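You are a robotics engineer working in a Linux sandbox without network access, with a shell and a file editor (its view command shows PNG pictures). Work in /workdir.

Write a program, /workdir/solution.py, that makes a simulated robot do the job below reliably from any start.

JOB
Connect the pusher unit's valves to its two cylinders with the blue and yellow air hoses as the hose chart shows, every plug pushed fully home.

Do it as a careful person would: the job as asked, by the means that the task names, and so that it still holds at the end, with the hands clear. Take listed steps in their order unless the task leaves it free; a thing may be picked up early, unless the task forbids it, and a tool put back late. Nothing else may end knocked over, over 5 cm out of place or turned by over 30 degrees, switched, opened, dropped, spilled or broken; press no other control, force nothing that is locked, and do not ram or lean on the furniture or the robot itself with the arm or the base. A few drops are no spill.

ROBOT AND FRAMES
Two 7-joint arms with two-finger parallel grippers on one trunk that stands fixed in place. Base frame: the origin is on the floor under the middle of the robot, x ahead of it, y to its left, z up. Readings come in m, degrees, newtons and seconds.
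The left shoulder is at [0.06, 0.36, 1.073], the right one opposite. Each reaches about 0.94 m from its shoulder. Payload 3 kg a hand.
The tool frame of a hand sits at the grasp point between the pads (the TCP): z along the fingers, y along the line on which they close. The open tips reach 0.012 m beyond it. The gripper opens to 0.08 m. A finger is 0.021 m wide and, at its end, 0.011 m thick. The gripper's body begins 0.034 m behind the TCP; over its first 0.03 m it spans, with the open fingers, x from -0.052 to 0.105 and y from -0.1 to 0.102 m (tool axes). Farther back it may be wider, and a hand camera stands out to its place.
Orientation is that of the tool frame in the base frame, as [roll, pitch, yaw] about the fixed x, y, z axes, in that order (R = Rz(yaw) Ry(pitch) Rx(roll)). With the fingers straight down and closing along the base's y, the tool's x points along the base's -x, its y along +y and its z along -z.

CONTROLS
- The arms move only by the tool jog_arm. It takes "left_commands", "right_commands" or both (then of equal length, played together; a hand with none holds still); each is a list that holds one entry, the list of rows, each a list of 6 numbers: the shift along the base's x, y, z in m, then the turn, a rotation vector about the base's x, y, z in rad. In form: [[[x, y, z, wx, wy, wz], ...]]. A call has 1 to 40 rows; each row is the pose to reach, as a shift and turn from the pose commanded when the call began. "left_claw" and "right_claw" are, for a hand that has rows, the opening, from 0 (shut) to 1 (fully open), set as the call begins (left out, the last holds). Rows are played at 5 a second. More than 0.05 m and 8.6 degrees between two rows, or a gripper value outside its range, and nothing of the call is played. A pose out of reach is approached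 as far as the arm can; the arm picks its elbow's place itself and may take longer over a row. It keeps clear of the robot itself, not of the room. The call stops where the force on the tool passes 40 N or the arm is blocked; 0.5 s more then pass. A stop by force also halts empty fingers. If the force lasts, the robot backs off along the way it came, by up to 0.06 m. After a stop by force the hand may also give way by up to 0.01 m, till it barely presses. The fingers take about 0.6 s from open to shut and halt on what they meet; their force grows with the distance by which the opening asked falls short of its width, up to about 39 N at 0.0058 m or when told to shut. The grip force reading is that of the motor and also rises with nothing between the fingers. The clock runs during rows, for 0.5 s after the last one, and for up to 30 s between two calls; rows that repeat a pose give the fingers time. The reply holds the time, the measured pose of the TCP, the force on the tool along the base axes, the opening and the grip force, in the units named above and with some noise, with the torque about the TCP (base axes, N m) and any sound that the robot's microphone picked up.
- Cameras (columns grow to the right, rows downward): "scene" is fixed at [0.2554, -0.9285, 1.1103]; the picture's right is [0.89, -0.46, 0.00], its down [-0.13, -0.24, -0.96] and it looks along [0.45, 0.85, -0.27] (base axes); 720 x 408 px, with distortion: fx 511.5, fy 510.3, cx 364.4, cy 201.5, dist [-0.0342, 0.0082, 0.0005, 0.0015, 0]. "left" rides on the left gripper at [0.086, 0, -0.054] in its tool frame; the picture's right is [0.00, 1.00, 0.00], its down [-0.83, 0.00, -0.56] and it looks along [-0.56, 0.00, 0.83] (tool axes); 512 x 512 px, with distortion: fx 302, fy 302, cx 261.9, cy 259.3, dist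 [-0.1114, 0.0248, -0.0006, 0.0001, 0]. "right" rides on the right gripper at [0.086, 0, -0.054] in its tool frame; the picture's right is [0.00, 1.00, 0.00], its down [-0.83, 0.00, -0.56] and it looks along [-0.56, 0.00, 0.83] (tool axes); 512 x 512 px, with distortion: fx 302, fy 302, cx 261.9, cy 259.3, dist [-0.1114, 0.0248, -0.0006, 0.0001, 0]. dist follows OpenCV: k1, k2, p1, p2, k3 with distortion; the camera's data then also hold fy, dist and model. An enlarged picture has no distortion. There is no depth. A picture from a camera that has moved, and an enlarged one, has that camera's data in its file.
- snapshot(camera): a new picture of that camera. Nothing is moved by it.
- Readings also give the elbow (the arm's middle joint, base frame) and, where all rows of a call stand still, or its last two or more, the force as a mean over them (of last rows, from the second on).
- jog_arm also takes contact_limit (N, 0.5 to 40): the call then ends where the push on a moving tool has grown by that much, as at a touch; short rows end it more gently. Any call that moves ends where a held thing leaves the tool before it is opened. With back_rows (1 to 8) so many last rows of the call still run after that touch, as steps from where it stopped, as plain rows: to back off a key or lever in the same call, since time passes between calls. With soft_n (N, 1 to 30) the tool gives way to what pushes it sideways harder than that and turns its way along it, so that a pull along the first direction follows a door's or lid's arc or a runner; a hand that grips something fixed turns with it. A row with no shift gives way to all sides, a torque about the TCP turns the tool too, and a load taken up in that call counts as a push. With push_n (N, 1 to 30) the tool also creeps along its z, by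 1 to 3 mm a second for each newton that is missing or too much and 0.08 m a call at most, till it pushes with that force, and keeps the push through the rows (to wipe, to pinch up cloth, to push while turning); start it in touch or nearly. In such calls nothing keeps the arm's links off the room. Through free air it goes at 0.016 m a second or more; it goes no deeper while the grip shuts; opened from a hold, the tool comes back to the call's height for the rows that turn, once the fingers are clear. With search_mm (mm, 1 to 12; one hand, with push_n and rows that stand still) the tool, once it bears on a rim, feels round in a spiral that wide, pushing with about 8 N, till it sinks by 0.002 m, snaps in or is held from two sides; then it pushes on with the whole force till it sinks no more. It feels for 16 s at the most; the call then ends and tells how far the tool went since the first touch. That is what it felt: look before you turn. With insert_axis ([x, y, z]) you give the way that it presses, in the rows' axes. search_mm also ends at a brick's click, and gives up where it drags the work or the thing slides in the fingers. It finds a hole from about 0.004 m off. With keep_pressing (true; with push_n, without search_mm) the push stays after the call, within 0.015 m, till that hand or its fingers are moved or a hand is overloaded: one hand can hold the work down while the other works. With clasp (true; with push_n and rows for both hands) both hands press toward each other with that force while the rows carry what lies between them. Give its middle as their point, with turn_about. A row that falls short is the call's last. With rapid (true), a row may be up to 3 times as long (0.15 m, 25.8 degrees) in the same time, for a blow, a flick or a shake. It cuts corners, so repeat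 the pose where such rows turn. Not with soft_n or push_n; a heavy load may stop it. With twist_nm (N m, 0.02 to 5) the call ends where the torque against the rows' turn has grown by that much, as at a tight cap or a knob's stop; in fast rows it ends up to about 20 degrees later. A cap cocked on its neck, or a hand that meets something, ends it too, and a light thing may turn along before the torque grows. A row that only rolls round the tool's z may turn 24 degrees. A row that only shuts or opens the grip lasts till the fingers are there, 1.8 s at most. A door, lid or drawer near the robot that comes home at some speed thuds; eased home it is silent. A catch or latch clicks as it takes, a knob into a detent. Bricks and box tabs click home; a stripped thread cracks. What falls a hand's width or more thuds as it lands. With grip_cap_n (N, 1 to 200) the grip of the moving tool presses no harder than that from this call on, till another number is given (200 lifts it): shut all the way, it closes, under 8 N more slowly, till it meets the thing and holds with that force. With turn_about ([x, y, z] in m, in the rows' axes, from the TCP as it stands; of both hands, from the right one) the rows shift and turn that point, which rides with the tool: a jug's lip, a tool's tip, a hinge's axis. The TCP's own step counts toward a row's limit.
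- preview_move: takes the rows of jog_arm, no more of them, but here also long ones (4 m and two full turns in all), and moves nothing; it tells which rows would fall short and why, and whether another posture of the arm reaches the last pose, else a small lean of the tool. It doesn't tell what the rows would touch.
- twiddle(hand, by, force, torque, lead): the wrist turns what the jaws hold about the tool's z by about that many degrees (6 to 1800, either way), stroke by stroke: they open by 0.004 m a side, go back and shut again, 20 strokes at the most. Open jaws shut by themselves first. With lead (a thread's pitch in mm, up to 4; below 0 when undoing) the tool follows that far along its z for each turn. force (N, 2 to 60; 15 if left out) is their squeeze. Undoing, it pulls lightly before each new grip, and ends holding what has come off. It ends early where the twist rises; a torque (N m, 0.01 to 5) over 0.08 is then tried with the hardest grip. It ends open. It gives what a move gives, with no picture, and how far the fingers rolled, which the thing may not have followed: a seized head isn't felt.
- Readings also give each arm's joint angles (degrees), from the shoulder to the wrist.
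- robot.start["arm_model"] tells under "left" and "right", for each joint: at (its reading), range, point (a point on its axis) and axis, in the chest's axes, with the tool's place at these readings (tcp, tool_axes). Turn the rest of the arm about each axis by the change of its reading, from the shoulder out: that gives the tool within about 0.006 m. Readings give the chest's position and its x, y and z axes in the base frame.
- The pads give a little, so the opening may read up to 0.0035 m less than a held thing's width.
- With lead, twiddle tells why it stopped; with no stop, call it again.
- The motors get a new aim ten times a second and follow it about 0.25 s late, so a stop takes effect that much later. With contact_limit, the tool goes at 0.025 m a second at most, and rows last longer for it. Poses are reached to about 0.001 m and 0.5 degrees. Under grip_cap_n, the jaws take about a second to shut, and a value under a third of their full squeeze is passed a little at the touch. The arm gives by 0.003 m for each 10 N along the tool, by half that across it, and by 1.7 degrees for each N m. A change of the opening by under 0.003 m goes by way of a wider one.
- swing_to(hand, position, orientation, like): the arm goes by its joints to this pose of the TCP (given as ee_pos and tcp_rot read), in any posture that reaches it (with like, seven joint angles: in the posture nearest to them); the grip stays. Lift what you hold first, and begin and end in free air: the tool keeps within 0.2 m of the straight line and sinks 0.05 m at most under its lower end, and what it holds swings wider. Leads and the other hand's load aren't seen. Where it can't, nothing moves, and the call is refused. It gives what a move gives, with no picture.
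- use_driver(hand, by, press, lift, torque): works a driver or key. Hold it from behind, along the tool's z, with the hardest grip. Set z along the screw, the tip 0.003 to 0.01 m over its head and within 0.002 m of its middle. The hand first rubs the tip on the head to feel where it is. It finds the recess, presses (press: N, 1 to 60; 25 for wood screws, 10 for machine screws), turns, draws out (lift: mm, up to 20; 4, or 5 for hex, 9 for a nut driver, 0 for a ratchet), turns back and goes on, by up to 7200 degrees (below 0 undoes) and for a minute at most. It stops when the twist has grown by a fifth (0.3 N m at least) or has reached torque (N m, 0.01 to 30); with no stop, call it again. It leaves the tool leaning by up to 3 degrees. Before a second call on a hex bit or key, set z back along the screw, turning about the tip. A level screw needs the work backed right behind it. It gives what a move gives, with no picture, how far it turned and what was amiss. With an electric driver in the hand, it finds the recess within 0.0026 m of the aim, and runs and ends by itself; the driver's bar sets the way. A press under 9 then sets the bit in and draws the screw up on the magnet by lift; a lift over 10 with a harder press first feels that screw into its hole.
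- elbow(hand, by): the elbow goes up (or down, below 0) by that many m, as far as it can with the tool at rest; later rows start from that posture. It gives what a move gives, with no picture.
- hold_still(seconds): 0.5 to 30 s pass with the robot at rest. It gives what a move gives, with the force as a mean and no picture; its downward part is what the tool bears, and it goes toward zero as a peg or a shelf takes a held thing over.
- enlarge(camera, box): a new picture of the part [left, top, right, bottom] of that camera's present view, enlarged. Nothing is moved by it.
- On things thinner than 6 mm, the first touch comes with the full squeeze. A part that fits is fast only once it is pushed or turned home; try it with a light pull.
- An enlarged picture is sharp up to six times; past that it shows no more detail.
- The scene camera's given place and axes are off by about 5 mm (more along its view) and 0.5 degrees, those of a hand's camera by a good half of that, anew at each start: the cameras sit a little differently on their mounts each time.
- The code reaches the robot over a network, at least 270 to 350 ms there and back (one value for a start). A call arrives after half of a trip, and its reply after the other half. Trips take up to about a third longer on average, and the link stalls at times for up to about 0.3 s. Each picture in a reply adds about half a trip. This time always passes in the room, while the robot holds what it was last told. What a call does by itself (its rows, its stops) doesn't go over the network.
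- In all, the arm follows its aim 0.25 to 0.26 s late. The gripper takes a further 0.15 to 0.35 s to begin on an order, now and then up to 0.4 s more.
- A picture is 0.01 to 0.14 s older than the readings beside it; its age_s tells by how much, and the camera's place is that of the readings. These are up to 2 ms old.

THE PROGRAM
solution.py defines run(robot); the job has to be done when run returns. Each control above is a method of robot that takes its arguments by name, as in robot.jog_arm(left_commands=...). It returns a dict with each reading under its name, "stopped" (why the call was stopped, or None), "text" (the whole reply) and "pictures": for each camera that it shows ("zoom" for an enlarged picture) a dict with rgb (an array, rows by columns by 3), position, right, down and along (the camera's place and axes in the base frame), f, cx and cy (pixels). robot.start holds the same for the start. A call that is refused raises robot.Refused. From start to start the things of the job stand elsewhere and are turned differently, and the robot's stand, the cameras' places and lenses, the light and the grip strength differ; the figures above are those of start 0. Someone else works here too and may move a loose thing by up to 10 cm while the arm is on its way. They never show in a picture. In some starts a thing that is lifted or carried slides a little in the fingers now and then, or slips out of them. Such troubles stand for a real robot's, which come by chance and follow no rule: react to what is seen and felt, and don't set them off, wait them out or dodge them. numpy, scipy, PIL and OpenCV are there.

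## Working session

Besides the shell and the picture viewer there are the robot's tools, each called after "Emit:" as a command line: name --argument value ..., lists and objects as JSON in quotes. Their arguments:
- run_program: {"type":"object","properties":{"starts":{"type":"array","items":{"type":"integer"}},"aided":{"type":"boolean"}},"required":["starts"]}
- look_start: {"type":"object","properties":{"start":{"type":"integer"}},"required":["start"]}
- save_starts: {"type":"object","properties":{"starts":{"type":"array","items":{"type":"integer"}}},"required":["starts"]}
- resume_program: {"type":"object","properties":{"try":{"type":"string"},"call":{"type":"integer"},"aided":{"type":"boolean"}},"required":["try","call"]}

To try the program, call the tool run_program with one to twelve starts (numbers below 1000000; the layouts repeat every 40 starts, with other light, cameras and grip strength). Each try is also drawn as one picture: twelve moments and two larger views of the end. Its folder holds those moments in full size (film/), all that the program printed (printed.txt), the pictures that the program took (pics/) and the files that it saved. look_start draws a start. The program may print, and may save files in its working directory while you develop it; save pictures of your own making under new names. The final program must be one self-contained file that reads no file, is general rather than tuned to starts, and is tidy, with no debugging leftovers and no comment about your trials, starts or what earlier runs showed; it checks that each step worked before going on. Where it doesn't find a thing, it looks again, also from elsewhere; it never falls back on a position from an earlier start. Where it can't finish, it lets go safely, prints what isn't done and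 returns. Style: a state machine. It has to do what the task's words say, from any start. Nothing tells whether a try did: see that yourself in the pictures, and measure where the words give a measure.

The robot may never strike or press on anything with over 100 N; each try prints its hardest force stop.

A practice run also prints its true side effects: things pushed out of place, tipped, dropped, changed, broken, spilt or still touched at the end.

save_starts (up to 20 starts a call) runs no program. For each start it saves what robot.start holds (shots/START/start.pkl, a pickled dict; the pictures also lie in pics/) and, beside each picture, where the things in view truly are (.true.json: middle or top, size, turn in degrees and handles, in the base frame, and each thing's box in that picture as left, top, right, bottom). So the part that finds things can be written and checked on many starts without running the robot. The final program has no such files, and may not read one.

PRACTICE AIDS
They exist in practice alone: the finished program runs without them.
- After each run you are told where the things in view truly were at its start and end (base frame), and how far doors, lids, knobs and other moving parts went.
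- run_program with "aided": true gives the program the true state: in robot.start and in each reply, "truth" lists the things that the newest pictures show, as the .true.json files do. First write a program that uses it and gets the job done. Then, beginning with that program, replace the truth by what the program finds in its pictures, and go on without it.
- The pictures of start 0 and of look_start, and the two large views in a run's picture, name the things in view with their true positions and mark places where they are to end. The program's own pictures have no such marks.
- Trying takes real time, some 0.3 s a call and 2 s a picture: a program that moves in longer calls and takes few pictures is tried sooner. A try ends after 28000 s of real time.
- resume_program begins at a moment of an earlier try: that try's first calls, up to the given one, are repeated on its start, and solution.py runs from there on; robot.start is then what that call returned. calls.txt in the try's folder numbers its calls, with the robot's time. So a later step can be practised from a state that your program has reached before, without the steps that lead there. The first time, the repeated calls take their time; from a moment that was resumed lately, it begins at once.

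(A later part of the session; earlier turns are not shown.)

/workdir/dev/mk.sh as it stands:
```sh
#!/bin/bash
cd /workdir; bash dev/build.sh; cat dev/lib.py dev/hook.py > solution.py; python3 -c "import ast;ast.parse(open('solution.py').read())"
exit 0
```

```bash
cd /workdir; cat src/a_head.py src/b4_plan.py
```

```text
"""Connects the pusher unit's valves to its cylinders with the four air hoses.

The right arm does the work and its hand camera does the looking; the left arm
stands aside. All planning is done in the unit's own frame, which is found from
the eight coloured port rings: the origin is in the middle of the row of ports,
x points into the ports, y along the row to the left, z up.
"""
from dataclasses import dataclass
from functools import lru_cache
from itertools import combinations

import cv2
import numpy as np
from scipy.ndimage import minimum_filter1d
from scipy.optimize import least_squares
from scipy.spatial import cKDTree
from scipy.spatial.transform import Rotation

BLUE, YELLOW = 0, 1

# The unit's ports: place along the row (m) and colour.
PORTS = {
    "pusher 1 BACK": (0.205, YELLOW), "pusher 1 OUT": (0.115, BLUE),
    "1A": (0.054, BLUE), "1B": (0.018, YELLOW), "2A": (-0.018, BLUE), "2B": (-0.054, YELLOW),
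    "pusher 2 OUT": (-0.115, BLUE), "pusher 2 BACK": (-0.205, YELLOW),
}
# The hose chart: from valve to cylinder.
CHART = [("1A", "pusher 1 OUT"), ("1B", "pusher 1 BACK"), ("2A", "pusher 2 OUT"), ("2B", "pusher 2 BACK")]
VALVES = [valve for valve, _ in CHART]
PARTNER = {a: b for pair in CHART for a, b in (pair, pair[::-1])}

TABLE = -0.035                  # the table top in the unit's frame
RING_R = 0.0085
BARREL_R, BARREL, SHOULDER, NECK_R, STEM = 0.007, 0.030, 0.024, 0.0045, 0.013
TUBE_R, TUBE = 0.0025, 0.342    # the tube runs from one barrel's back to the other's
SHOULDER_PLACE = np.array([0.06, -0.36, 1.073])     # of the right arm, in the base frame


# ---------------------------------------------------------------- geometry

def turn(axis, degrees):
    return Rotation.from_euler(axis, degrees, degrees=True).as_matrix()


def hand_axes(yaw, tilt=0.0):
    """Tool axes with the fingers down and tipped forward by tilt, the camera behind them."""
    return np.stack([-direction(yaw, tilt), direction(yaw + 90.0, 0.0 * tilt), direction(yaw, tilt - 90.0)], -1)


def direction(heading, pitch=0.0):
    h, p = np.broadcast_arrays(np.radians(heading), np.radians(pitch))
    return np.stack([np.cos(p) * np.cos(h), np.cos(p) * np.sin(h), np.sin(p)], -1)


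def wrap(degrees):
    return (degrees + 180.0) % 360.0 - 180.0


def box_corners(x, y, z):
    return np.array([[a, b, c] for a in x for b in y for c in z], float)


def port_place(name):
    return np.array([0.0, PORTS[name][0], 0.0])


@dataclass
class Frame:
    """A place and axes, given in an outer frame."""
    p: np.ndarray
    R: np.ndarray

    def outer(self, points):
        return points @ self.R.T + self.p

    def inner(self, points):
        return (points - self.p) @ self.R

    def __matmul__(self, other):
        return Frame(self.outer(other.p), self.R @ other.R)

    def inverse(self):
        return Frame(-self.p @ self.R, self.R.T)


IDENTITY = Frame(np.zeros(3), np.eye(3))


def tool_frame(reply, side="right"):
    return Frame(np.array(reply[side + "_ee_pos"], float), turn("xyz", reply[side + "_tcp_rot"]))


def camera_frame(picture):
    u, _, vt = np.linalg.svd(np.array([picture["right"], picture["down"], picture["along"]], float).T)
    return Frame(np.array(picture["position"], float), u @ vt)



# ---------------------------------------------------------------- choosing the next step

SLACK_LENGTH = 0.15             # the length over which the table's friction outweighs the tube's stiffness
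PLUG_FRICTION = 3.5             # a plug drags so many times harder than a like length of tube
HALF_NODES = np.arange(2 * NODES - 1) / 2
THICKNESS = np.interp(np.minimum(HALF_NODES, HALF_NODES[::-1]), [0, 0.5, 2.5, 3.5], [0.006, 0.007, 0.007, TUBE_R])
HARMLESS = 0.6                  # the harm that a connection may do without tidying being considered
WORTHWHILE = 0.45               # the least gain for which a hose is tidied
SKIM = 0.0016                   # how far above the table the fingertips sweep
OVER_TUBES = 0.0048             # how much higher the fingertips are held to pass over a lying tube
HANG = 0.36                     # the height from which a hose that is held by one plug hangs clear of the table
LANES = -0.11 - 0.01 * np.arange(12)    # the places in x at which the tail of a hanging hose may be laid down


def link_angles(nodes):
    steps = np.diff(nodes, axis=-2)
    return np.unwrap(np.arctan2(steps[..., 1], steps[..., 0]), axis=-1)


def drag(nodes, held, goals, anchored, aloft):
    """Where a springy hose on a rough table goes when one of its nodes is led straight to a goal.

    held and goals have one entry for each trial: the node's index and its new place. anchored: the first plug is
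    in a port. aloft: so many nodes are lifted on either side of the held one.
    """
    index, links = np.arange(NODES), np.arange(NODES - 1)
    lever = LINK * ((links < index[:, None]).astype(float) - (links < held[:, None, None]))
    bends = np.diff(np.eye(NODES - 1), axis=0)
    springs = bends.T @ (np.where((links[:-1] < 2) | (links[:-1] > NODES - 5), 30, 1)[:, None] * bends) / LINK
    friction = np.where((index < 4) | (index > NODES - 5), PLUG_FRICTION, 1.0) * LINK / SLACK_LENGTH ** 3
    friction = friction * np.where((np.abs(index - held[:, None]) < aloft) | (anchored & (index < 11)), 0.05, 1.0)
    fixed = anchored & (index < 4)
    friction[:, fixed] = 1e5
    angles = np.tile(link_angles(nodes), (len(held), 1))
    before = nodes
    for place in np.linspace(nodes[held], goals, 6)[1:, :, None]:
        slide = 0.02
        now = place + lever @ np.stack([np.cos(angles), np.sin(angles)], -1)
        for _ in range(4):
            weighted = np.swapaxes(lever * (friction / (slide + 0.001))[..., None], 1, 2)
            pull = weighted @ (now - before)
            slope = pull[..., 1] * np.cos(angles) - pull[..., 0] * np.sin(angles) + angles @ springs
            curve = (weighted @ lever) * np.cos(angles[:, None] - angles[..., None]) + springs + 3 * np.eye(NODES - 1)
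            angles = angles - np.clip(np.linalg.solve(curve, slope[..., None])[..., 0], -0.6, 0.6)
            now = place + lever @ np.stack([np.cos(angles), np.sin(angles)], -1)
            slide = np.linalg.norm(now - before, axis=-1)
        before = np.where(fixed[:, None], nodes, now)
    return now


def table_poses(places, yaw, tilt):
    """Hand poses with the fingertips on the table."""
    return np.stack(np.broadcast_arrays(places[..., 0], places[..., 1], touch_height(tilt), yaw, tilt), -1)


def beside(poses, points):
    """How far points lie ahead of the hand and to its left."""
    offsets = points - poses[..., None, :2]
    ahead = direction(poses[..., None, 3])
    return (offsets * ahead[..., :2]).sum(-1), offsets[..., 1] * ahead[..., 0] - offsets[..., 0] * ahead[..., 1]


def box_distance(*overhangs):
    """The distance from a box, below zero within it, given how far a point lies beyond it along each axis."""
    overhangs = np.stack(overhangs)
    return np.linalg.norm(np.maximum(overhangs, 0), axis=0) + np.minimum(overhangs.max(0), 0)


def halved(values):
    """Values at the nodes of each hose, with those half way between them put in."""
    doubled = np.repeat(values, 2, axis=-2)
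    return (doubled[..., 1:, :] + doubled[..., :-1, :]) / 2


def touching(line, other):
    """From 0 to 1: whether two lines of nodes cross or lie against each other."""
    a, b = ((nodes[..., 0] + 1j * nodes[..., 1]).astype(np.complex64) for nodes in (line, other))
    return np.clip((0.015 - np.abs(a[..., :, None] - b[..., None, :]).min((-1, -2))) / 0.006, 0, 1)


def pushed(before, after):
    """How far the ends of a hose were pushed ahead, which is less sure than pulling."""
    outward = (before[[0, -1]] - before[[3, -4]]) / (3 * LINK)
    return np.maximum(((after - before)[..., [0, -1], :] * outward).sum(-1), 0)


def plug_grip(nodes, node):
    """The hand's pose for gripping the plug at this node so that it can be pushed into a port."""
    along = nodes[..., node - 1, :] - nodes[..., node + 1, :]
    along = along if node == GRIP_NODES[0] else -along
    return table_poses(nodes[..., node, :], np.degrees(np.arctan2(along[..., 1], along[..., 0])), TILT)


def twisted(nodes, seated):
    """Whether the tail of a hose that sits in this port curls away from the partner, so that it would end crossed."""
    angles = link_angles(nodes)
    return (angles[..., -1] - angles[..., 0]) * (PORTS[PARTNER[seated]][0] - PORTS[seated][0]) > 0


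def laying_way(start, port, lane):
    """Hand poses that lift a hose by one plug till it hangs free, swing it over to the port's half of the unit
    and lay it down, so that its tail will lie out to that side on the lane once the plug is in."""
    side, share = np.sign(PORTS[port][0]), np.linspace(0, 1, 10)
    arc = share * np.pi / 2
    across = min(abs(PORTS[port][0]), 0.054) + 0.21 - 0.255 * np.sin(arc)
    laying = np.stack([np.full_like(arc, lane + 0.025), side * across, 0.04 + 0.235 * np.cos(arc),
                       side * (36 * share ** 2 - 84), TILT * (2 * share - 1)], -1)
    top = np.array([np.clip(start[0], -0.17, -0.12), np.clip(start[1], -0.3, 0.22 if start[3] > 0 else 0.08),
                    HANG, start[3], TILT])
    middle = (top + at_height(laying[0], HANG)) / 2
    middle[[0, 1, 4]] = middle[0] + 0.06 * direction(middle[3])[0], min(middle[1], 0.1), TILT
    over_lane = [at_height(laying[0], HANG), at_height(laying[0], 0.32)]
    return np.r_[[at_height(start, 0.035), top, middle], over_lane, laying]


def tail_grip(port, lane):
    """The hand's pose at the free plug of a hose that has been laid down and plugged into this port."""
    side = np.sign(PORTS[PARTNER[port]][0] - PORTS[port][0])
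    return table_poses(np.array([lane, PORTS[port][0] + 0.275 * side]), 90 * side, TILT)


@lru_cache(None)
def laid(port, lane):
    """Where that hose lies."""
    line = np.c_[PLUG_NODES[0] - LINK * np.arange(NODES), np.full(NODES, PORTS[port][0])]
    return drag(line, np.array(GRIP_NODES[1:]), tail_grip(port, lane)[None, :2], True, NODES)[0]


@lru_cache(None)
def loop(port):
    """Where the finished hose from this port to its partner lies."""
    half = (PORTS[PARTNER[port]][0] - PORTS[port][0]) / 2
    run = np.clip((np.arange(NODES - 1) - (NODES - 2) / 2) * LINK / (0.04 + 1.2 * abs(half)), -1, 1)
    steps = direction(180 - np.sign(half) * 90 * (1 + np.sin(run * np.pi / 2)))[:, :2]
    line = np.r_[[[0, 0]], np.cumsum(LINK * steps, axis=0)]
    return line * [0.96, 2 * half / line[-1, 1]] + [PLUG_NODES[0], PORTS[port][0]]


def short_of(margin, enough, width):
    """From 0 to 1: whether the margin is less than enough."""
    return 0.5 - 0.5 * np.tanh((margin - enough) / width)


@dataclass
class Step:
    """The fingers go down at grip, to a node of the hose. They then bring its plug to the port (connect), push home
    a plug that sticks in the port (reseat), carry the node to the goal (shift) or sweep, shut, along the table to
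    the goal (rake). A loose hose is laid out along the lane on its way to the port. wipe: the fingers have to
    roll the tube clear of what lies behind it before they can rake it."""
    kind: str
    hose: Hose
    node: int
    grip: np.ndarray
    goal: np.ndarray
    port: str = None
    lane: float = LANES[5]
    worth: float = 0.0
    wipe: bool = False


class Planner:
    """Weighs each possible step by the layout that it would leave.

    In a good layout each unfinished hose lies well back from the table's edge and has a plug that the fingers can
    get at, and will still get at when the other hoses are in place.
    """

    def __init__(self, bench, hoses, setbacks, tidied, rng):
        self.bench, self.hoses, self.setbacks, self.tidied, self.rng = bench, hoses, setbacks, tidied, rng
        nodes = np.array([hose.nodes() for hose in hoses])
        self.layout, self.heights = nodes[..., :2], nodes[..., 2]
        self.tops = halved(nodes)[..., 2] + THICKNESS - TABLE
        self.lying = self.heights < TABLE + 0.016
        self.ports = [hose.ports for hose in hoses]
        self.troubles_now = self.troubles(self.layout[None], self.ports)[0]
        self.stuck = [hose.doubtful or not all(hose.plugs) for hose in hoses]

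    def finger_rooms(self, poses, layouts, hose, node):
        """The room between the fingers' footprint and each piece of hose, but for the piece that they take."""
        ahead, left = beside(poses[:, None], halved(layouts))
        room = box_distance(np.abs(ahead) - 0.013, np.abs(left) - GAP / 2 - 0.0115) - THICKNESS - 0.001
        room[:, hose] += np.abs(HALF_NODES - np.reshape(node, (-1, 1))) < 4
        return room

    def finger_margin(self, poses, *where):
        """The least of that room, among the pieces that the fingertips don't pass over."""
        tips = poses[:, 2] - touch_height(poses[:, 4])
        return (self.finger_rooms(poses, *where) + (self.tops < tips[:, None, None] + 0.003)).min((1, 2))

    def tip_rooms(self, poses):
        """For each hose: its room beside the shut, tilted fingertips, whose raised front edge may overhang it."""
        ahead, left = beside(poses[:, None], halved(self.layout))
        up = np.minimum(self.tops - THICKNESS, 0.012) + TABLE - poses[:, 2, None, None] - SKIM
        tilt = np.radians(poses[:, 4, None, None])
        across, down = ahead * np.cos(tilt) + up * np.sin(tilt), ahead * np.sin(tilt) - up * np.cos(tilt)
        return (box_distance(np.abs(across) - 0.0105, np.abs(left) - 0.0125, down - 0.012) - THICKNESS).min(2)

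    def reach_margin(self, poses):
        return np.minimum(self.bench.hand_margin(poses), self.bench.table_margin(poses) - 0.006)

    def plug_trouble(self, layouts, k, node):
        """About how many steps of tidying it takes till this plug can be gripped."""
        grip = plug_grip(layouts[:, k], node)
        reach = self.reach_margin(grip)
        rooms = self.finger_rooms(grip, layouts, k, node)
        tall = self.tops > OVER_TUBES + 0.003
        return (short_of(reach, 0.001, 0.006) + np.clip(-10 * reach, 0, 1.5)
                + 0.7 * short_of(rooms.min((1, 2)), 0.002, 0.007) + 0.5 * short_of(rooms[:, tall].min(1), 0.002, 0.007))

    def hose_trouble(self, layouts, k, seated, to_come):
        """The like for a whole hose, of which one plug will do; to_come: the loops that may cover it later."""
        nodes = layouts[:, k]
        if seated:
            plugs = self.plug_trouble(layouts, k, GRIP_NODES[1]) + 1.5 * twisted(nodes, seated)
        else:
            gaps = np.linalg.norm(nodes[:, GRIP_NODES, None] - to_come, axis=-1).min(-1, initial=1).T
            inside = (np.abs(nodes[:, GRIP_NODES, 1].T) < 0.2) & (nodes[:, GRIP_NODES, 0].T > -0.16) & (len(to_come) > 0)
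            each = [self.plug_trouble(layouts, k, node) for node in GRIP_NODES]
            each = np.array(each) + 0.6 * np.maximum(short_of(gaps, 0.03, 0.015), inside)
            plugs = 0.92 * each.min(0) + 0.08 * np.minimum(each.max(0), 2)
        return plugs + self.danger(nodes, seated)

    def danger(self, nodes, seated):
        """The trouble of lying near the table's edge, over it or on other things."""
        brink = np.maximum(self.bench.edge + 0.04 - nodes[..., 0].min(-1), 0) / 0.03
        astray = 6 * np.maximum(0.005 - self.bench.table_margin(nodes[..., 4 * bool(seated):, :]), 0).sum(-1)
        return astray + brink * np.minimum(brink, 2) * (0.4 if seated else 1.0)

    def carried_along(self, moves):
        """The risk in these moves of the nodes that a hose takes along another one which crosses it."""
        risk = np.zeros(len(moves))
        for k, hose in enumerate(self.hoses):
            for node, j, above in hose.burdens:
                if not all(self.ports[j]):
                    nearest = np.linalg.norm(self.layout[j] - self.layout[k, node], axis=1).argmin()
                    own, other = moves[:, k, node], moves[:, j, nearest]
                    slip = (own - other) * ((own ** 2 - other ** 2).sum(1, keepdims=True) > 0)
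                    way = np.minimum(np.linalg.norm(slip, axis=1), 0.1)
                    outmost = (self.layout[j] + moves[:, j])[..., 0].min(1) + np.clip(slip[:, 0], -0.1, 0) - 0.3 * way
                    overhang = np.clip(self.bench.edge + 0.02 - outmost, 0, way)
                    if self.ports[j][0]:
                        risk += above * (np.minimum(12 * way, 0.6) + 12 * overhang)
                    else:
                        risk += (0.15 + 0.85 * above) * (2 * way + 60 * overhang)
        return risk

    def troubles(self, layouts, ports):
        troubles = np.zeros(layouts.shape[:2])
        done = {port for ends in ports if all(ends) for port in ends}
        to_come = [loop(valve) for valve in VALVES if valve not in done]
        to_come = np.reshape(to_come if len(to_come) > 1 else [], (-1, 2))[::2]
        for k, ends in enumerate(ports):
            if not all(ends):
                troubles[:, k] = self.hose_trouble(layouts, k, ends[0], to_come)
        return troubles

    def repeats(self, steps, kind, poses):
        """How many of these steps were of this kind and began near these poses."""
        return sum((np.linalg.norm(poses[..., :2] - step.grip[:2], axis=-1) < 0.015) * 1.0
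                   for step in steps if step.kind == kind) + np.zeros(poses.shape[:-1])

    def connections(self):
        filled = self.bench.filled
        for k, hose in enumerate(self.hoses):
            seated = hose.ports[0]
            if seated:
                ports = [] if hose.doubtful or PARTNER[seated] in filled else [PARTNER[seated]]
            else:
                ports = [pair[0] for pair in CHART if PORTS[pair[0]][1] == hose.colour and not filled & set(pair)]
            for end, node in enumerate(GRIP_NODES):
                if not hose.plugs[end] or hose.ports[end] or not ports:
                    continue
                grip = plug_grip(self.layout[k], node)
                if not self.lying[k, node] or self.repeats(self.setbacks, "connect", grip) > 1:
                    self.stuck[k] = True
                elif min(self.reach_margin(grip), self.finger_margin(grip[None], self.layout[None], k, node)) > 0:
                    yield from (self.connection(port, k, node, grip) for port in ports)

    def connection(self, port, k, node, grip):
        """The step that brings this plug to the port; its worth is less the harm that the finished hose would do."""
        hose, seated = self.hoses[k], self.ports[k][0]
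        layout, ports = self.layout.copy(), list(self.ports)
        layout[k], ports[k] = loop(port), (port, PARTNER[port])
        troubles = self.troubles(layout[None], ports)[0]
        harm = np.maximum(troubles - self.troubles_now, 0).sum() + 0.5 * self.repeats(self.setbacks, "connect", grip)
        at_brink = np.clip((self.bench.edge + 0.09 - self.layout[..., 0].min(1)) / 0.06, 0, 1)
        burden = sum(above * (0.3 if all(self.ports[j]) else 1.0 if self.ports[j][0] else 1.0 + 3 * at_brink[j])
                     for _, j, above in hose.burdens)
        if seated:
            harm += 0.1 * troubles.sum() + 1.5 * burden + 1.5 * twisted(self.layout[k], seated)
            return Step("connect", hose, node, grip, grip, port, worth=-harm)
        layouts = np.repeat(self.layout[None], len(LANES), 0)
        layouts[:, k] = [laid(port, lane) for lane in LANES]
        tails = np.convolve(self.hose_trouble(layouts, k, port, ()), [0.15, 0.22, 0.26, 0.22, 0.15], "valid")
        harm += 0.1 + 0.25 * troubles.sum() + burden + 0.7 * tails.min() - self.danger(self.layout[k], seated)
        return Step("connect", hose, node, grip, grip, port, LANES[2 + tails.argmin()], -harm)

    def weigh(self, kind, k, nodes, grips, goals, layouts, risk, doubt):
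        """These ways to tidy as steps, each with its gain. k and nodes tell where each one takes hold; a hose
        may end farther out than foreseen, by the share doubt of its way."""
        moved = np.linalg.norm(layouts - self.layout, axis=-1)
        anchors = np.array([bool(ends[0]) for ends in self.ports])
        kink = np.degrees(np.abs(np.diff(link_angles(layouts) - link_angles(self.layout), axis=-1))).max((1, 2))
        freed = np.clip(moved[:, self.stuck][..., GRIP_NODES].max((1, 2), initial=0) / 0.05, 0, 1)
        unsure = np.reshape(doubt, (-1, 1, 1)) * np.minimum(moved, 0.08)
        overhang = np.minimum(self.bench.edge + 0.02 + unsure - layouts[..., 0], unsure).max(2)
        risk = (risk + 0.5 * self.repeats(self.setbacks, kind, grips) + 0.15 * self.repeats(self.tidied, kind, grips)
                + 0.03 * np.maximum(kink - 12, 0) + 300 * moved[:, anchors, :4].max((1, 2), initial=0)
                + 0.5 * np.linalg.norm(goals[:, :2] - grips[:, :2], axis=1) + np.abs(goals[:, 3] - grips[:, 3]) / 400
                + (np.where(anchors, 18, 60) * np.maximum(overhang, 0)).sum(1)
                + self.carried_along(layouts - self.layout))
        worth = (self.troubles_now - self.troubles(layouts, self.ports)).sum(1) + 0.8 * freed - risk
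        return [Step(kind, self.hoses[k[i]], nodes[i], grips[i], goals[i], worth=worth[i]) for i in range(len(k))]

    def search(self, try_out, trials, spread):
        """The steps that come of these trials, and of more trials scattered round the best of them."""
        trials, steps = try_out(trials, 300)
        if not steps:
            return []
        best = trials[np.argsort([-step.worth for step in steps])[:8]]
        trials = np.tile(best, (100, 1))
        return steps + try_out(trials + spread * self.rng.standard_normal(trials.shape), 120)[1]

    def holds(self, k):
        """The nodes of a hose that can be gripped, with the hand's poses there; its plugs come up more often.
        A plug is thick enough to be gripped with the fingertips above the tubes around it."""
        hose, line = self.hoses[k], self.layout[k]
        last = NODES - 6 if all(hose.plugs) else min(len(hose.path) // 2, NODES - 6)
        holds = [(node, 0.0, 0.0) for node in range(min(18, last - 4) if hose.ports[0] else 6, last)]
        holds += [(node, tilt, tips) for node, plug in zip(GRIP_NODES, hose.plugs) if plug and not plug.port
                  for tilt in (0.0, TILT) for tips in (0.0, OVER_TUBES)] * 8
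        nodes, tilts, tips = np.repeat(np.reshape(holds, (-1, 3)), 2, axis=0).T
        nodes = nodes.astype(int)
        along = line[nodes + 1] - line[nodes - 1]
        yaws = wrap(np.degrees(np.arctan2(along[:, 1], along[:, 0])) + 180 * (np.arange(len(nodes)) % 2))
        grips = table_poses(line[nodes], yaws, tilts)
        grips[:, 2] += np.maximum(tips, self.heights[k, nodes] - TABLE - 0.008)
        room = np.minimum(self.reach_margin(grips), self.finger_margin(grips, self.layout[None], k, nodes))
        usable = room > np.where(np.isin(nodes, GRIP_NODES), 0, 0.002)
        return nodes[usable], grips[usable]

    def shifts(self, k):
        """Ways to carry a plug or a piece of tube of hose k to another place. A trial is a hold and a move.
        The hand turns as the hose would by itself, since a hose that is turned by force swings far. The tail of a
        hose that is plugged in has to end well to one side, or it springs out over the table's edge."""
        line, seated = self.layout[k], self.ports[k][0]
        hold_nodes, hold_grips = self.holds(k)

        def try_out(trials, count):
            nodes, grips = hold_nodes[trials[:, 0].astype(int)], hold_grips[trials[:, 0].astype(int)]
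            places = grips[:, :2] + trials[:, 1:]
            good = ((self.bench.table_margin(places) > 0.03) & (places[:, 0] > self.bench.edge + 0.035)
                    & (np.linalg.norm(trials[:, 1:], axis=1) > 0.015))
            if seated:
                good &= np.linalg.norm(places - line[3], axis=1) < 0.92 * LINK * (nodes - 3)
                good &= np.abs(places[:, 1] - line[0, 1]) > 0.23 - LINK * (GRIP_NODES[1] - nodes) * 0.8
            trials, nodes, grips, places = (values[good][:count] for values in (trials, nodes, grips, places))
            if not len(trials):
                return trials, []
            layouts = np.repeat(self.layout[None], len(nodes), 0)
            layouts[:, k] = drag(line, nodes, places, bool(seated), 7)
            swings = (link_angles(layouts[:, k]) - link_angles(line))[np.arange(len(nodes)), nodes]
            goals = table_poses(places, grips[:, 3] + wrap(np.degrees(swings)), grips[:, 4])
            by_plug = np.isin(nodes, GRIP_NODES)
            goals[:, 2] += OVER_TUBES * (by_plug & (grips[:, 2] > goals[:, 2] + 0.002))
            nearer = (np.linalg.norm(grips[:, None, :2] - line[[0, -1]], axis=-1)
                      - np.linalg.norm(places[:, None] - line[[0, -1]], axis=-1)) * [not seated, 1]
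            lengths = np.c_[nodes, NODES - 1 - nodes] / NODES
            risk = (9 * (np.maximum(nearer, pushed(line, layouts[:, k])) * lengths ** 2).sum(1) + 0.5 * ~by_plug
                    + 15 * (grips[:, 2] - touch_height(grips[:, 4])))
            if seated:
                risk += 25 * np.maximum(0.23 - np.abs(layouts[:, k, GRIP_NODES[1], 1] - line[0, 1]), 0)
            way = np.linspace(grips[:, :2], places, 20, axis=1)
            for j, ends in enumerate(self.ports):
                if j != k and ends[0]:
                    risk += 0.2 * touching(way, self.layout[j])
            good = (self.bench.hand_margin(goals) > 0.002) & (self.finger_margin(goals, layouts, k, nodes) > 0.002)
            steps = self.weigh("shift", np.full(len(nodes), k), nodes, grips, goals, layouts, risk,
                               np.where(by_plug, 0.25, 0.5))
            return trials[good], [step for step, usable in zip(steps, good) if usable]

        if not len(hold_nodes):
            return []
        moves = np.array([(0.04, 0.04), (0.07, 0.14)] * 1500) * self.rng.standard_normal((3000, 2))
        return self.search(try_out, np.c_[self.rng.integers(len(hold_nodes), size=len(moves)), moves], (0, 0.012, 0.025))

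    def rakes(self):
        """Ways to sweep what lies before the shut fingers toward the robot. A trial is a hose, its node,
        how far beyond that the fingers come down, their yaw and the length of the sweep."""
        traced = np.array([NODES if all(hose.plugs) else len(hose.path) // 2 for hose in self.hoses])

        def try_out(trials, count):
            k, nodes = trials[:, 0].astype(int), np.clip(trials[:, 1], 4, NODES - 5).astype(int)
            beyond, yaws, lengths = trials[:, 2:].T
            ahead = direction(yaws)[:, :2]
            places = self.layout[k, nodes] + beyond[:, None] * ahead
            grips = table_poses(places, yaws, np.where(places[:, 0] > -0.06, RAKE_TILT, TILT))
            goals = table_poses(grips[:, :2] - lengths[:, None] * ahead, yaws, TILT)
            good = (self.lying[k, nodes] & (nodes < traced[k]) & (goals[:, 0] > self.bench.edge + 0.06)
                    & (beyond > -0.004) & (lengths > beyond + 0.015))
            rooms = self.tip_rooms(grips)
            own = np.arange(len(self.hoses)) == k[:, None]
            tight, room = (rooms[own] < 0.002), np.where(own, 1, rooms).min(1)
            good &= (room > -0.001) & ~(tight & (beyond > 0.011))
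            good[good] = self.bench.hand_margin(np.linspace(grips[good], goals[good], 6)).min(0) > 0
            risk = 150 * np.maximum(0.003 - room, 0) + tight * (0.15 + 15 * (0.011 - beyond))
            trials, k, nodes, grips, goals, lengths, risk, tight = (
                values[good][:count] for values in (trials, k, nodes, grips, goals, lengths, risk, tight))
            if not len(trials):
                return trials, []
            layouts = np.repeat(self.layout[None], len(k), 0)
            for j, line in enumerate(self.layout):
                ahead, left = beside(grips, line)
                swept = (np.abs(left) < 0.0125) & (ahead < 0.006 * (k == j)[:, None] - 0.001)
                depth = np.where(swept, ahead + lengths[:, None] + 0.009, -1)
                hit = np.flatnonzero(depth.max(1) > 0)
                if all(self.ports[j]):
                    risk[hit] += 1.5
                elif len(hit):
                    held = depth[hit].argmax(1)
                    ends = line[held] - depth[hit, held, None] * direction(grips[hit, 3])[:, :2]
                    layouts[hit, j] = drag(line, held, ends, bool(self.ports[j][0]), 0)
                    risk[hit] += np.where((held > 3) & (held < NODES - 4) & self.lying[j, held], 0.1, 1.5)
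            steps = self.weigh("rake", k, nodes, grips, goals, layouts, risk, 0.25)
            for step, wipe in zip(steps, tight):
                step.wipe = wipe
            return trials, steps

        hoses = self.rng.choice([k for k, ends in enumerate(self.ports) if not all(ends)], 3000)
        sweeps = self.rng.uniform((4, -0.004, -35, 0.03), (NODES - 4, 0.024, 35, 0.16), (len(hoses), 4))
        sweeps[::2, 2] *= 0.1
        return self.search(try_out, np.c_[hoses, sweeps], (0, 2, 0.002, 5, 0.015))

    def choose(self):
        """Connects where that does no harm, else tidies; the longer it has tidied, the more a step has to gain."""
        connect = max(self.connections(), key=lambda step: step.worth, default=None)
        if connect and -connect.worth < HARMLESS:
            return connect
        tidying = [step for k, ends in enumerate(self.ports) if not all(ends) for step in self.shifts(k)]
        tidy = max(tidying + self.rakes(), key=lambda step: step.worth, default=None)
        if not (connect and tidy):
            return connect or tidy
        return tidy if tidy.worth > WORTHWHILE + 0.01 * len(self.tidied) ** 2 + max(0.2 * connect.worth, -0.5) else connect
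```

```bash
cd /workdir; bash dev/mk.sh; cat src/c_arm.py src/d_job.py
```

```text
# ---------------------------------------------------------------- the arm

MOST_ROWS = 34                  # of one call, leaving a few for a hand that has to straighten up first


def hand_frame(pose):
    return Frame(np.asarray(pose[:3], float), hand_axes(pose[3], pose[4]))


class Arm:
    """Moves one arm to hand poses (x, y, z, yaw, tilt) in the work frame, and takes its camera's pictures."""

    def __init__(self, robot, side):
        self.robot, self.side = robot, side
        self.reply = robot.start
        self.work = IDENTITY
        self.mount = tool_frame(robot.start, side).inverse() @ camera_frame(robot.start["pictures"][side])
        self.camera_error = IDENTITY
        self.gains = None
        self.heard = ""

    @property
    def frame(self):
        return self.work.inverse() @ tool_frame(self.reply, self.side)

    @property
    def pose(self):
        frame = self.frame
        yaw = np.degrees(np.arctan2(-frame.R[0, 1], frame.R[1, 1]))
        fingers = frame.R[:, 2]
        return np.r_[frame.p, yaw, np.degrees(np.arctan2(fingers @ direction(yaw), -fingers[2]))]

    @property
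    def width(self):
        return self.reply[self.side + "_width"]

    def play(self, rows, **options):
        """One call through these poses; False if it was stopped or refused."""
        here = tool_frame(self.reply, self.side)
        frames = [self.work @ hand_frame(row) for row in rows]
        offsets = np.array([np.r_[frame.p - here.p, Rotation.from_matrix(frame.R @ here.R.T).as_rotvec()]
                            for frame in frames])
        parts = int(max(np.linalg.norm(offsets[0, :3]) / 0.045, np.degrees(np.linalg.norm(offsets[0, 3:])) / 8)) + 1
        offsets = np.r_[np.linspace(0, offsets[0], parts + 1)[1:-1], offsets]
        try:
            self.reply = self.robot.jog_arm(**{self.side + "_commands": [offsets.tolist()]}, **options)
        except self.robot.Refused:
            return False
        self.listen(self.reply)
        return not self.reply["stopped"]

    def move(self, *poses, step=0.04, rest=1, **options):
        """Goes through the poses; False if it was stopped or fell short."""
        rows = [self.pose]
        for pose in np.array(poses, float):
            change = pose - rows[-1]
            count = max(np.linalg.norm(change[:3]) / step, np.linalg.norm(change[3:]) / 7.5, 1)
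            rows += list(np.linspace(rows[-1], pose, int(np.ceil(count)) + 1)[1:])
        goal = rows[-1]
        rows = rows[1:] + [goal] * rest
        while rows:
            turned = np.abs(np.array(rows[:MOST_ROWS])[:, 3] - rows[0][3]) > 140
            count = turned.argmax() if turned.any() else MOST_ROWS
            if not self.play(rows[:count], **options):
                return False
            rows = rows[count:]
        miss = np.abs(self.pose - goal)
        return miss[:3].max() < 0.008 and miss[3:].max() < 4

    def settle(self, pose, **options):
        """Goes to the pose and takes out what is left of the error."""
        for _ in range(3):
            if not self.move(pose, step=0.01, rest=2, **options):
                return False
            if np.abs(self.pose - pose)[:3].max() < 0.0005:
                break
        return True

    def listen(self, reply):
        self.heard += str(reply.get("heard", ""))
        return reply

    def set_opening(self, opening):
        self.play([self.pose] * 4, **self.claw(opening))

    def claw(self, opening):
        return {self.side + "_claw": opening / 0.08}

    def view(self, picture, hide_hand=True):
        given = self.work.inverse() @ camera_frame(picture)
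        view = View(picture, given @ self.camera_error, given @ self.mount.inverse())
        if hide_hand:
            view.hide_hand(self.width)
        if self.gains is None:
            self.gains = colour_gains(view)
        view.classify(self.gains)
        return view

    def look(self):
        return self.view(self.listen(self.robot.snapshot(camera=self.side))["pictures"][self.side])

    def look_at(self, point, radius, hide_hand=True):
        """An enlarged picture of what lies within this radius of the point."""
        lens = self.robot.start["pictures"][self.side]
        whole = View(lens, self.frame @ self.mount @ self.camera_error, self.frame)
        half = radius / whole.pixel_size(point)
        middle = np.clip(whole.project(point), half, np.array(whole.rgb.shape[1::-1]) - half - 1)
        box = [int(round(edge)) for edge in np.r_[middle - half, middle + half]]
        return self.view(self.listen(self.robot.enlarge(camera=self.side, box=box))["pictures"]["zoom"], hide_hand)


# ---------------------------------------------------------------- the job

PARKED = (0.35, 0.5, 1.12, 0, 0)                # the left hand, in the base frame
SEARCH_POSES = [(0.62, -0.15, 1.0, 0, 5), (0.55, -0.15, 1.08, 0, 5), (0.58, -0.32, 1.05, 0, 5),
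                (0.58, 0.02, 1.05, 0, 5), (0.48, -0.15, 1.08, 0, 15)]
CALIBRATION_POSES = [(-0.08, 0.10, 0.10, 0, 28), (-0.09, 0.06, 0.11, -45, 12), (-0.09, -0.06, 0.11, 45, 12),
                     (-0.08, -0.10, 0.10, 0, 28), (-0.07, 0, 0.14, 0, -12)]
SURVEY_POSES = np.array([(-0.17, -0.22, 0.235, 0, 0), (-0.10, -0.08, 0.21, 0, -15),
                         (-0.10, 0.08, 0.21, 0, -15), (-0.17, 0.22, 0.235, 0, 0)])
TRAVEL_HEIGHT = 0.11
LEAST_WIDTH = 0.0108            # the opening reads more than this while the fingers hold a barrel
MOST_STEPS = 80
MOST_ATTEMPTS = 4               # at one port before the plug is let go


def port_grip(port):
    """The hand's pose for gripping a plug that sticks in this port."""
    return np.array([-0.024, PORTS[port][0], touch_height(TILT) - TABLE - BARREL_R, 0, TILT])


class Job:
    """The state machine: each state is a method that returns the next one, or None at the end."""

    def __init__(self, robot):
        self.robot = robot
        self.arm = Arm(robot, "right")
        self.rng = np.random.default_rng(0)
        self.search_poses = list(SEARCH_POSES)
        self.table_felt = False
        self.table_error = 0.0      # how much higher the table was felt than it is taken to be
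        self.latched = set()        # ports whose plug has gone home and withstood a pull
        self.silent = set()         # those of them at which no snap was heard
        self.setbacks = []          # steps that went wrong
        self.tidied = []            # the tidying steps since the last connection
        self.steps = self.relooks = self.attempts = 0
        self.hoses, self.bench, self.step = [], None, None
        self.held = None            # the gripped plug, in the tool frame
        self.way = None             # the poses by which the held hose is lifted and laid out

    def run(self):
        state = self.prepare
        while state:
            state = state()

    # ---- looking

    def prepare(self):
        """Takes the left arm out of the right one's way."""
        left = Arm(self.robot, "left")
        for _ in range(3):
            if left.move(PARKED):
                break
        return self.find_unit if left.pose[1] > PARKED[1] - 0.1 else self.finish

    def find_unit(self):
        arm = self.arm
        arm.work = IDENTITY
        if not self.search_poses:
            return self.finish
        arm.move(self.search_poses.pop(0), **arm.claw(0.08))
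        unit = find_port_row(arm.look())
        if unit is None or np.linalg.norm(unit.p - arm.frame.p) > 0.45:
            return self.find_unit
        arm.work = unit
        return self.calibrate

    def calibrate(self):
        """Measures the unit's place and the camera's mounting from several close views of the port rings."""
        arm, sightings = self.arm, []
        for pose in CALIBRATION_POSES:
            arm.move(pose, rest=2)
            view = arm.look()
            sightings += [(view, name, ring_middle(view, IDENTITY, name)) for name in PORTS]
        sightings = [sighting for sighting in sightings if sighting[2] is not None]
        if len(sightings) < 14:
            return self.find_unit
        unit, error, miss = calibrate(sightings, IDENTITY)
        if miss > 0.6:
            return self.find_unit
        arm.work, arm.camera_error = arm.work @ unit, error
        return self.survey

    def survey(self):
        """Looks over the whole table, from other places each time it has to look again."""
        arm, views = self.arm, []
        scatter = self.rng.uniform(-1, 1, SURVEY_POSES.shape) * [0.03, 0.04, 0.02, 15, 0]
        for pose in (SURVEY_POSES + scatter * (self.relooks > 0))[::1 if arm.pose[1] < 0 else -1]:
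            arm.move(pose, **arm.claw(0.08))
            views.append(arm.look())
        self.bench = Bench(views, arm.work.inner(SHOULDER_PLACE), filled_ports(views))
        self.hoses = find_hoses(views, self.bench)
        whole = len(self.hoses) == len(CHART) and self.latched <= self.bench.filled
        traced = all(all(hose.plugs) and not (hose.doubtful and all(hose.ports)) for hose in self.hoses)
        if self.relooks < (3 if not whole else 1 if not traced else 0):
            self.relooks += 1
            return self.survey
        if "pop" in arm.heard and self.latched <= self.bench.filled:
            self.latched.clear()        # some plug has come unlatched without leaving its port
        self.latched &= self.bench.filled
        self.relooks, arm.heard = 0, ""
        return self.plan

    def plan(self):
        self.steps += 1
        self.attempts = 0
        if all(set(hose.ports) <= self.latched for hose in self.hoses) or self.steps > MOST_STEPS:
            return self.finish
        for hose in self.hoses:
            for port, node in zip(hose.ports, GRIP_NODES):
                if port and port not in self.latched:
                    self.step = Step("reseat", hose, node, port_grip(port), tail_grip(PARTNER[port], LANES[5]), port)
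                    return self.approach
        self.step = Planner(self.bench, self.hoses, self.setbacks, self.tidied, self.rng).choose()
        if self.step is None:
            self.relooks = 1
            return self.survey
        self.tidied = [] if self.step.kind == "connect" else self.tidied + [self.step]
        return self.approach

    # ---- taking hold

    def approach(self):
        """Hovers over the grip, checks that the hose still lies there and comes down close to it."""
        arm, step = self.arm, self.step
        hover = at_height(step.grip, step.grip[2] + 0.05)
        if not (arm.move(at_height(hover, TRAVEL_HEIGHT), **arm.claw(0.0 if step.kind == "rake" else GAP), rest=0)
                and arm.move(hover, rest=2, step=0.02)):
            return self.set_back
        if step.kind == "connect":
            seen = step.hose.plugs[GRIP_NODES.index(step.node)]
            view = arm.look_at(seen.along(-0.012), 0.035)
            lying = Plug(seen.colour, np.r_[seen.front[:2], TABLE + BARREL_R], seen.heading)
            plug = fit_plug([view], lying, (0.003, 0.002, 0, 5, 0), band=0.002)
            if plug.quality < 0.45 or np.linalg.norm(plug.front - lying.front) > 0.009:
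                return self.set_back
            step.grip = table_poses(plug.along(-GRIP_BACK), step.grip[3] + wrap(plug.heading - step.grip[3]), TILT)
            step.goal = step.grip.copy()
            if self.bench.hand_margin(step.grip) < -0.004:
                return self.set_back
        elif not still_there(arm.look(), step.hose, step.node):
            return self.set_back
        if not arm.settle(at_height(step.grip, step.grip[2] + 0.017), contact_limit=6):
            return self.set_back
        if step.kind == "reseat":
            return self.grip if arm.settle(step.grip, contact_limit=5) else self.set_back
        on_table = step.grip[2] < touch_height(step.grip[4]) + 0.002 and not step.wipe
        return self.feel_table if on_table and not self.table_felt else self.descend

    def feel_table(self):
        """Lowers the fingers till they touch the table, which has to be about where it is expected."""
        arm, grip = self.arm, self.step.grip
        heights = grip[2] + np.linspace(0.005, -0.005, 16)
        arm.move(*(at_height(grip, z) for z in heights), step=0.003, contact_limit=4)
        error = arm.pose[2] - grip[2]
        if abs(error) > 0.0022:
            return self.set_back
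        self.table_felt, self.table_error = True, error
        return self.descend

    def descend(self):
        """Brings the fingers down round the hose, to just above what it lies on."""
        arm, step = self.arm, self.step
        low = step.grip[2] + self.table_error + (SKIM if step.kind == "rake" else 0.0008)
        heights = [z for z in low + np.linspace(0.004, 0.001, 4) if z < arm.pose[2]] + [low]
        arm.move(*(at_height(step.grip, z) for z in heights), step=0.002, contact_limit=4)
        if step.wipe and arm.pose[2] < low + 0.008:
            return self.wipe
        if arm.pose[2] > low + 0.0018:
            return self.set_back
        return self.rake if step.kind == "rake" else self.grip

    def grip(self):
        arm, step = self.arm, self.step
        on_plug = step.node in GRIP_NODES
        arm.set_opening(0.0 if on_plug else 0.001)
        if not (0.002 if step.kind == "shift" else LEAST_WIDTH) < arm.width < (0.0145 if on_plug else 0.0065):
            return self.set_back
        if step.kind == "shift":
            return self.shift
        height = 0.0 if step.kind == "reseat" else TABLE + BARREL_R
        front = np.r_[arm.pose[:2], height] + GRIP_BACK * direction(arm.pose[3])
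        self.held = Plug(step.hose.colour, front, arm.pose[3]).moved(arm.frame.inverse())
        return self.push if step.kind == "reseat" else self.lift if self.hose_is_loose() else self.carry

    def lead(self, goal, lowest):
        """Carries what is held over to the goal, as low as the things on the way allow."""
        start = self.arm.pose
        for z in np.arange(lowest, 0.075, 0.005):
            way = np.linspace(at_height(start, z), at_height(goal, z), 30)
            if self.bench.hand_margin(way).min() > 0:
                break
        return self.arm.move(way[0], way[-1], step=0.015, rest=0, contact_limit=10)

    # ---- tidying

    def wipe(self):
        """Rolls the tube out from under the fingertips, so that they can come down behind it."""
        arm, step = self.arm, self.step
        back = np.r_[-0.002 * direction(step.grip[3]), 0, 0]
        arm.play([arm.pose + k * back for k in range(1, 16)], push_n=3)
        step.wipe = False
        above = at_height(step.grip, step.grip[2] + 0.017)
        if arm.move(at_height(arm.pose, above[2] + 0.006), step=0.01, rest=0) and arm.settle(above, contact_limit=6):
            return self.descend
        return self.set_back

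    def rake(self):
        goal = at_height(self.step.goal, self.step.goal[2] + self.table_error + SKIM)
        swept = self.arm.move(goal, step=0.01, contact_limit=8)
        return self.release if swept else self.set_back

    def shift(self):
        if not self.lead(self.step.goal, TABLE + 0.035):
            self.setbacks.append(self.step)
        return self.set_down

    def set_down(self):
        """Lowers what is held till it meets the table or whatever lies there."""
        pose = self.arm.pose
        if self.arm.width > 0.002:
            low = self.step.goal[2] + self.table_error + 0.002
            self.arm.move(at_height(pose, low + 0.003), at_height(pose, low + 0.0015), at_height(pose, low),
                          step=0.004, contact_limit=4)
        return self.release

    # ---- connecting

    def pose_for(self, front):
        """The hand pose that holds the plug level, facing the unit, with its front at this place."""
        plug = self.held.moved(hand_frame((0, 0, 0, 0, TILT)))
        tilt = np.clip(TILT - plug.pitch, TILT - 5, TILT + 9)
        plug = self.held.moved(hand_frame((0, 0, 0, 0, tilt)))
        return np.r_[front - plug.along(STEM) + [STEM, 0, 0], 0, tilt]

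    def hose_is_loose(self):
        return PARTNER[self.step.port] not in self.bench.filled

    def lift(self):
        """Lifts the hose by its plug till it hangs free, unless something holds it down."""
        arm, step = self.arm, self.step
        self.way = laying_way(arm.pose, step.port, step.lane)
        step.goal = at_height(arm.pose, touch_height(TILT))
        arm.move(*self.way[:2], step=0.015, contact_limit=8)
        if arm.width < 0.002:
            return self.set_back
        if arm.reply["stopped"]:
            self.setbacks.append(step)
            return self.shift
        return self.lay_out

    def lay_out(self):
        """Brings the hanging hose over its lane and lays it down there, the tail first. The tail may bounce
        as it meets the table, so it is lowered slowly till it stands."""
        arm = self.arm
        for poses, step in ((self.way[2:5], 0.012), (self.way[5:6], 0.0006), (self.way[6:], 0.014)):
            if arm.width > LEAST_WIDTH:
                arm.move(*poses, step=step, rest=0)
        return self.carry if arm.width > LEAST_WIDTH and self.attempts < MOST_ATTEMPTS else self.set_down

    def carry(self):
        lined_up = self.pose_for(port_place(self.step.port) - [STANDOFF, 0, 0])
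        return self.inspect if self.lead(lined_up, 0.035) else self.take_back

    def inspect(self):
        """Looks how the plug sits between the fingers now."""
        arm = self.arm
        if not arm.move(self.pose_for(port_place(self.step.port) + [-0.028, 0, 0.012]), step=0.01, contact_limit=8):
            return self.take_back
        expected = self.held.moved(arm.frame)
        view = arm.look_at(expected.along(-0.014), 0.02, hide_hand=False)
        plug = fit_held_plug(view, expected)
        self.held = plug.moved(arm.frame.inverse())
        standard = self.held.moved(hand_frame((0, 0, 0, 0, TILT)))
        if plug.quality < 0.35 or abs(standard.pitch) > 12 or standard.front[0] < 0.0145 or arm.width < LEAST_WIDTH:
            return self.take_back
        return self.line_up

    def line_up(self):
        self.attempts += 1
        before_port = self.pose_for(port_place(self.step.port) - [STEM + 0.009, 0, 0])
        return self.push if self.arm.settle(before_port, contact_limit=5) else self.withdraw

    def push(self):
        """Pushes the plug in till it snaps; failing that, feels for the way in and pushes harder."""
        arm = self.arm
        arm.heard = ""
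        arm.move(self.pose_for(port_place(self.step.port) + [0.009, 0, 0]), step=0.0012, contact_limit=17)
        if "snap" not in arm.heard:
            arm.play([arm.pose] * 2, push_n=24, search_mm=4, insert_axis=arm.work.R[:, 0].tolist())
        return self.test_hold

    def test_hold(self):
        """A plug that is home has snapped in and withstands a light pull."""
        arm, port = self.arm, self.step.port
        home = arm.pose
        arm.move(home - [0.014, 0, 0, 0, 0], step=0.0008, contact_limit=5)
        sounds, arm.heard = arm.heard, ""
        if arm.width < LEAST_WIDTH:
            return self.set_back
        if not arm.reply["stopped"] or home[0] - arm.pose[0] > 0.003:
            return self.withdraw
        if "snap" in sounds and "pop" not in sounds.rpartition("snap")[2]:
            self.silent.discard(port)
        elif self.attempts < MOST_ATTEMPTS:
            return self.regrip
        else:
            self.silent.add(port)
        self.latched.add(port)
        return self.release

    def regrip(self):
        """Takes a new hold of a plug that sticks short of home, so that the fingers don't cant it."""
        arm, step = self.arm, self.step
        self.attempts += 1
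        step.kind, step.grip = "reseat", port_grip(step.port)
        arm.set_opening(GAP)
        return self.grip if arm.settle(step.grip, contact_limit=5) else self.set_back

    def withdraw(self):
        """Draws a plug that has not gone home back from its port."""
        arm = self.arm
        if not arm.move(np.r_[-0.028 - GRIP_BACK, arm.pose[1:]], step=0.002, contact_limit=8):
            return self.set_back
        return self.inspect if self.attempts < MOST_ATTEMPTS else self.take_back

    def take_back(self):
        """Gives the port up for now. A loose hose is laid out again: pushed back, it would bow over the edge."""
        self.setbacks.append(self.step)
        self.attempts = MOST_ATTEMPTS
        if self.arm.width < 0.002:
            return self.release
        return self.lift if self.hose_is_loose() else self.shift

    # ---- letting go

    def set_back(self):
        self.setbacks.append(self.step)
        return self.release

    def release(self):
        arm = self.arm
        if self.step.kind != "rake" and arm.width < GAP - 0.003:
            arm.set_opening(GAP)
        pose = arm.pose
        if self.step.kind == "rake":
            pose[:3] += 0.01 * direction(pose[3], 35)
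        arm.move(pose, at_height(pose, max(pose[2], TRAVEL_HEIGHT)), step=0.015, rest=0)
        return self.survey

    def finish(self):
        hoses = {frozenset(hose.ports): hose for hose in self.hoses if set(hose.ports) <= self.latched}
        for valve, cylinder in CHART:
            hose = hoses.get(frozenset((valve, cylinder)))
            if hose is None:
                print(f"Not done: the hose from {valve} to {cylinder}.")
            elif hose.doubtful or self.silent & {valve, cylinder}:
                print(f"Plugged in, but not confirmed: the hose from {valve} to {cylinder}.")
            else:
                print(f"Done: {valve} to {cylinder}.")


def run(robot):
    Job(robot).run()
```

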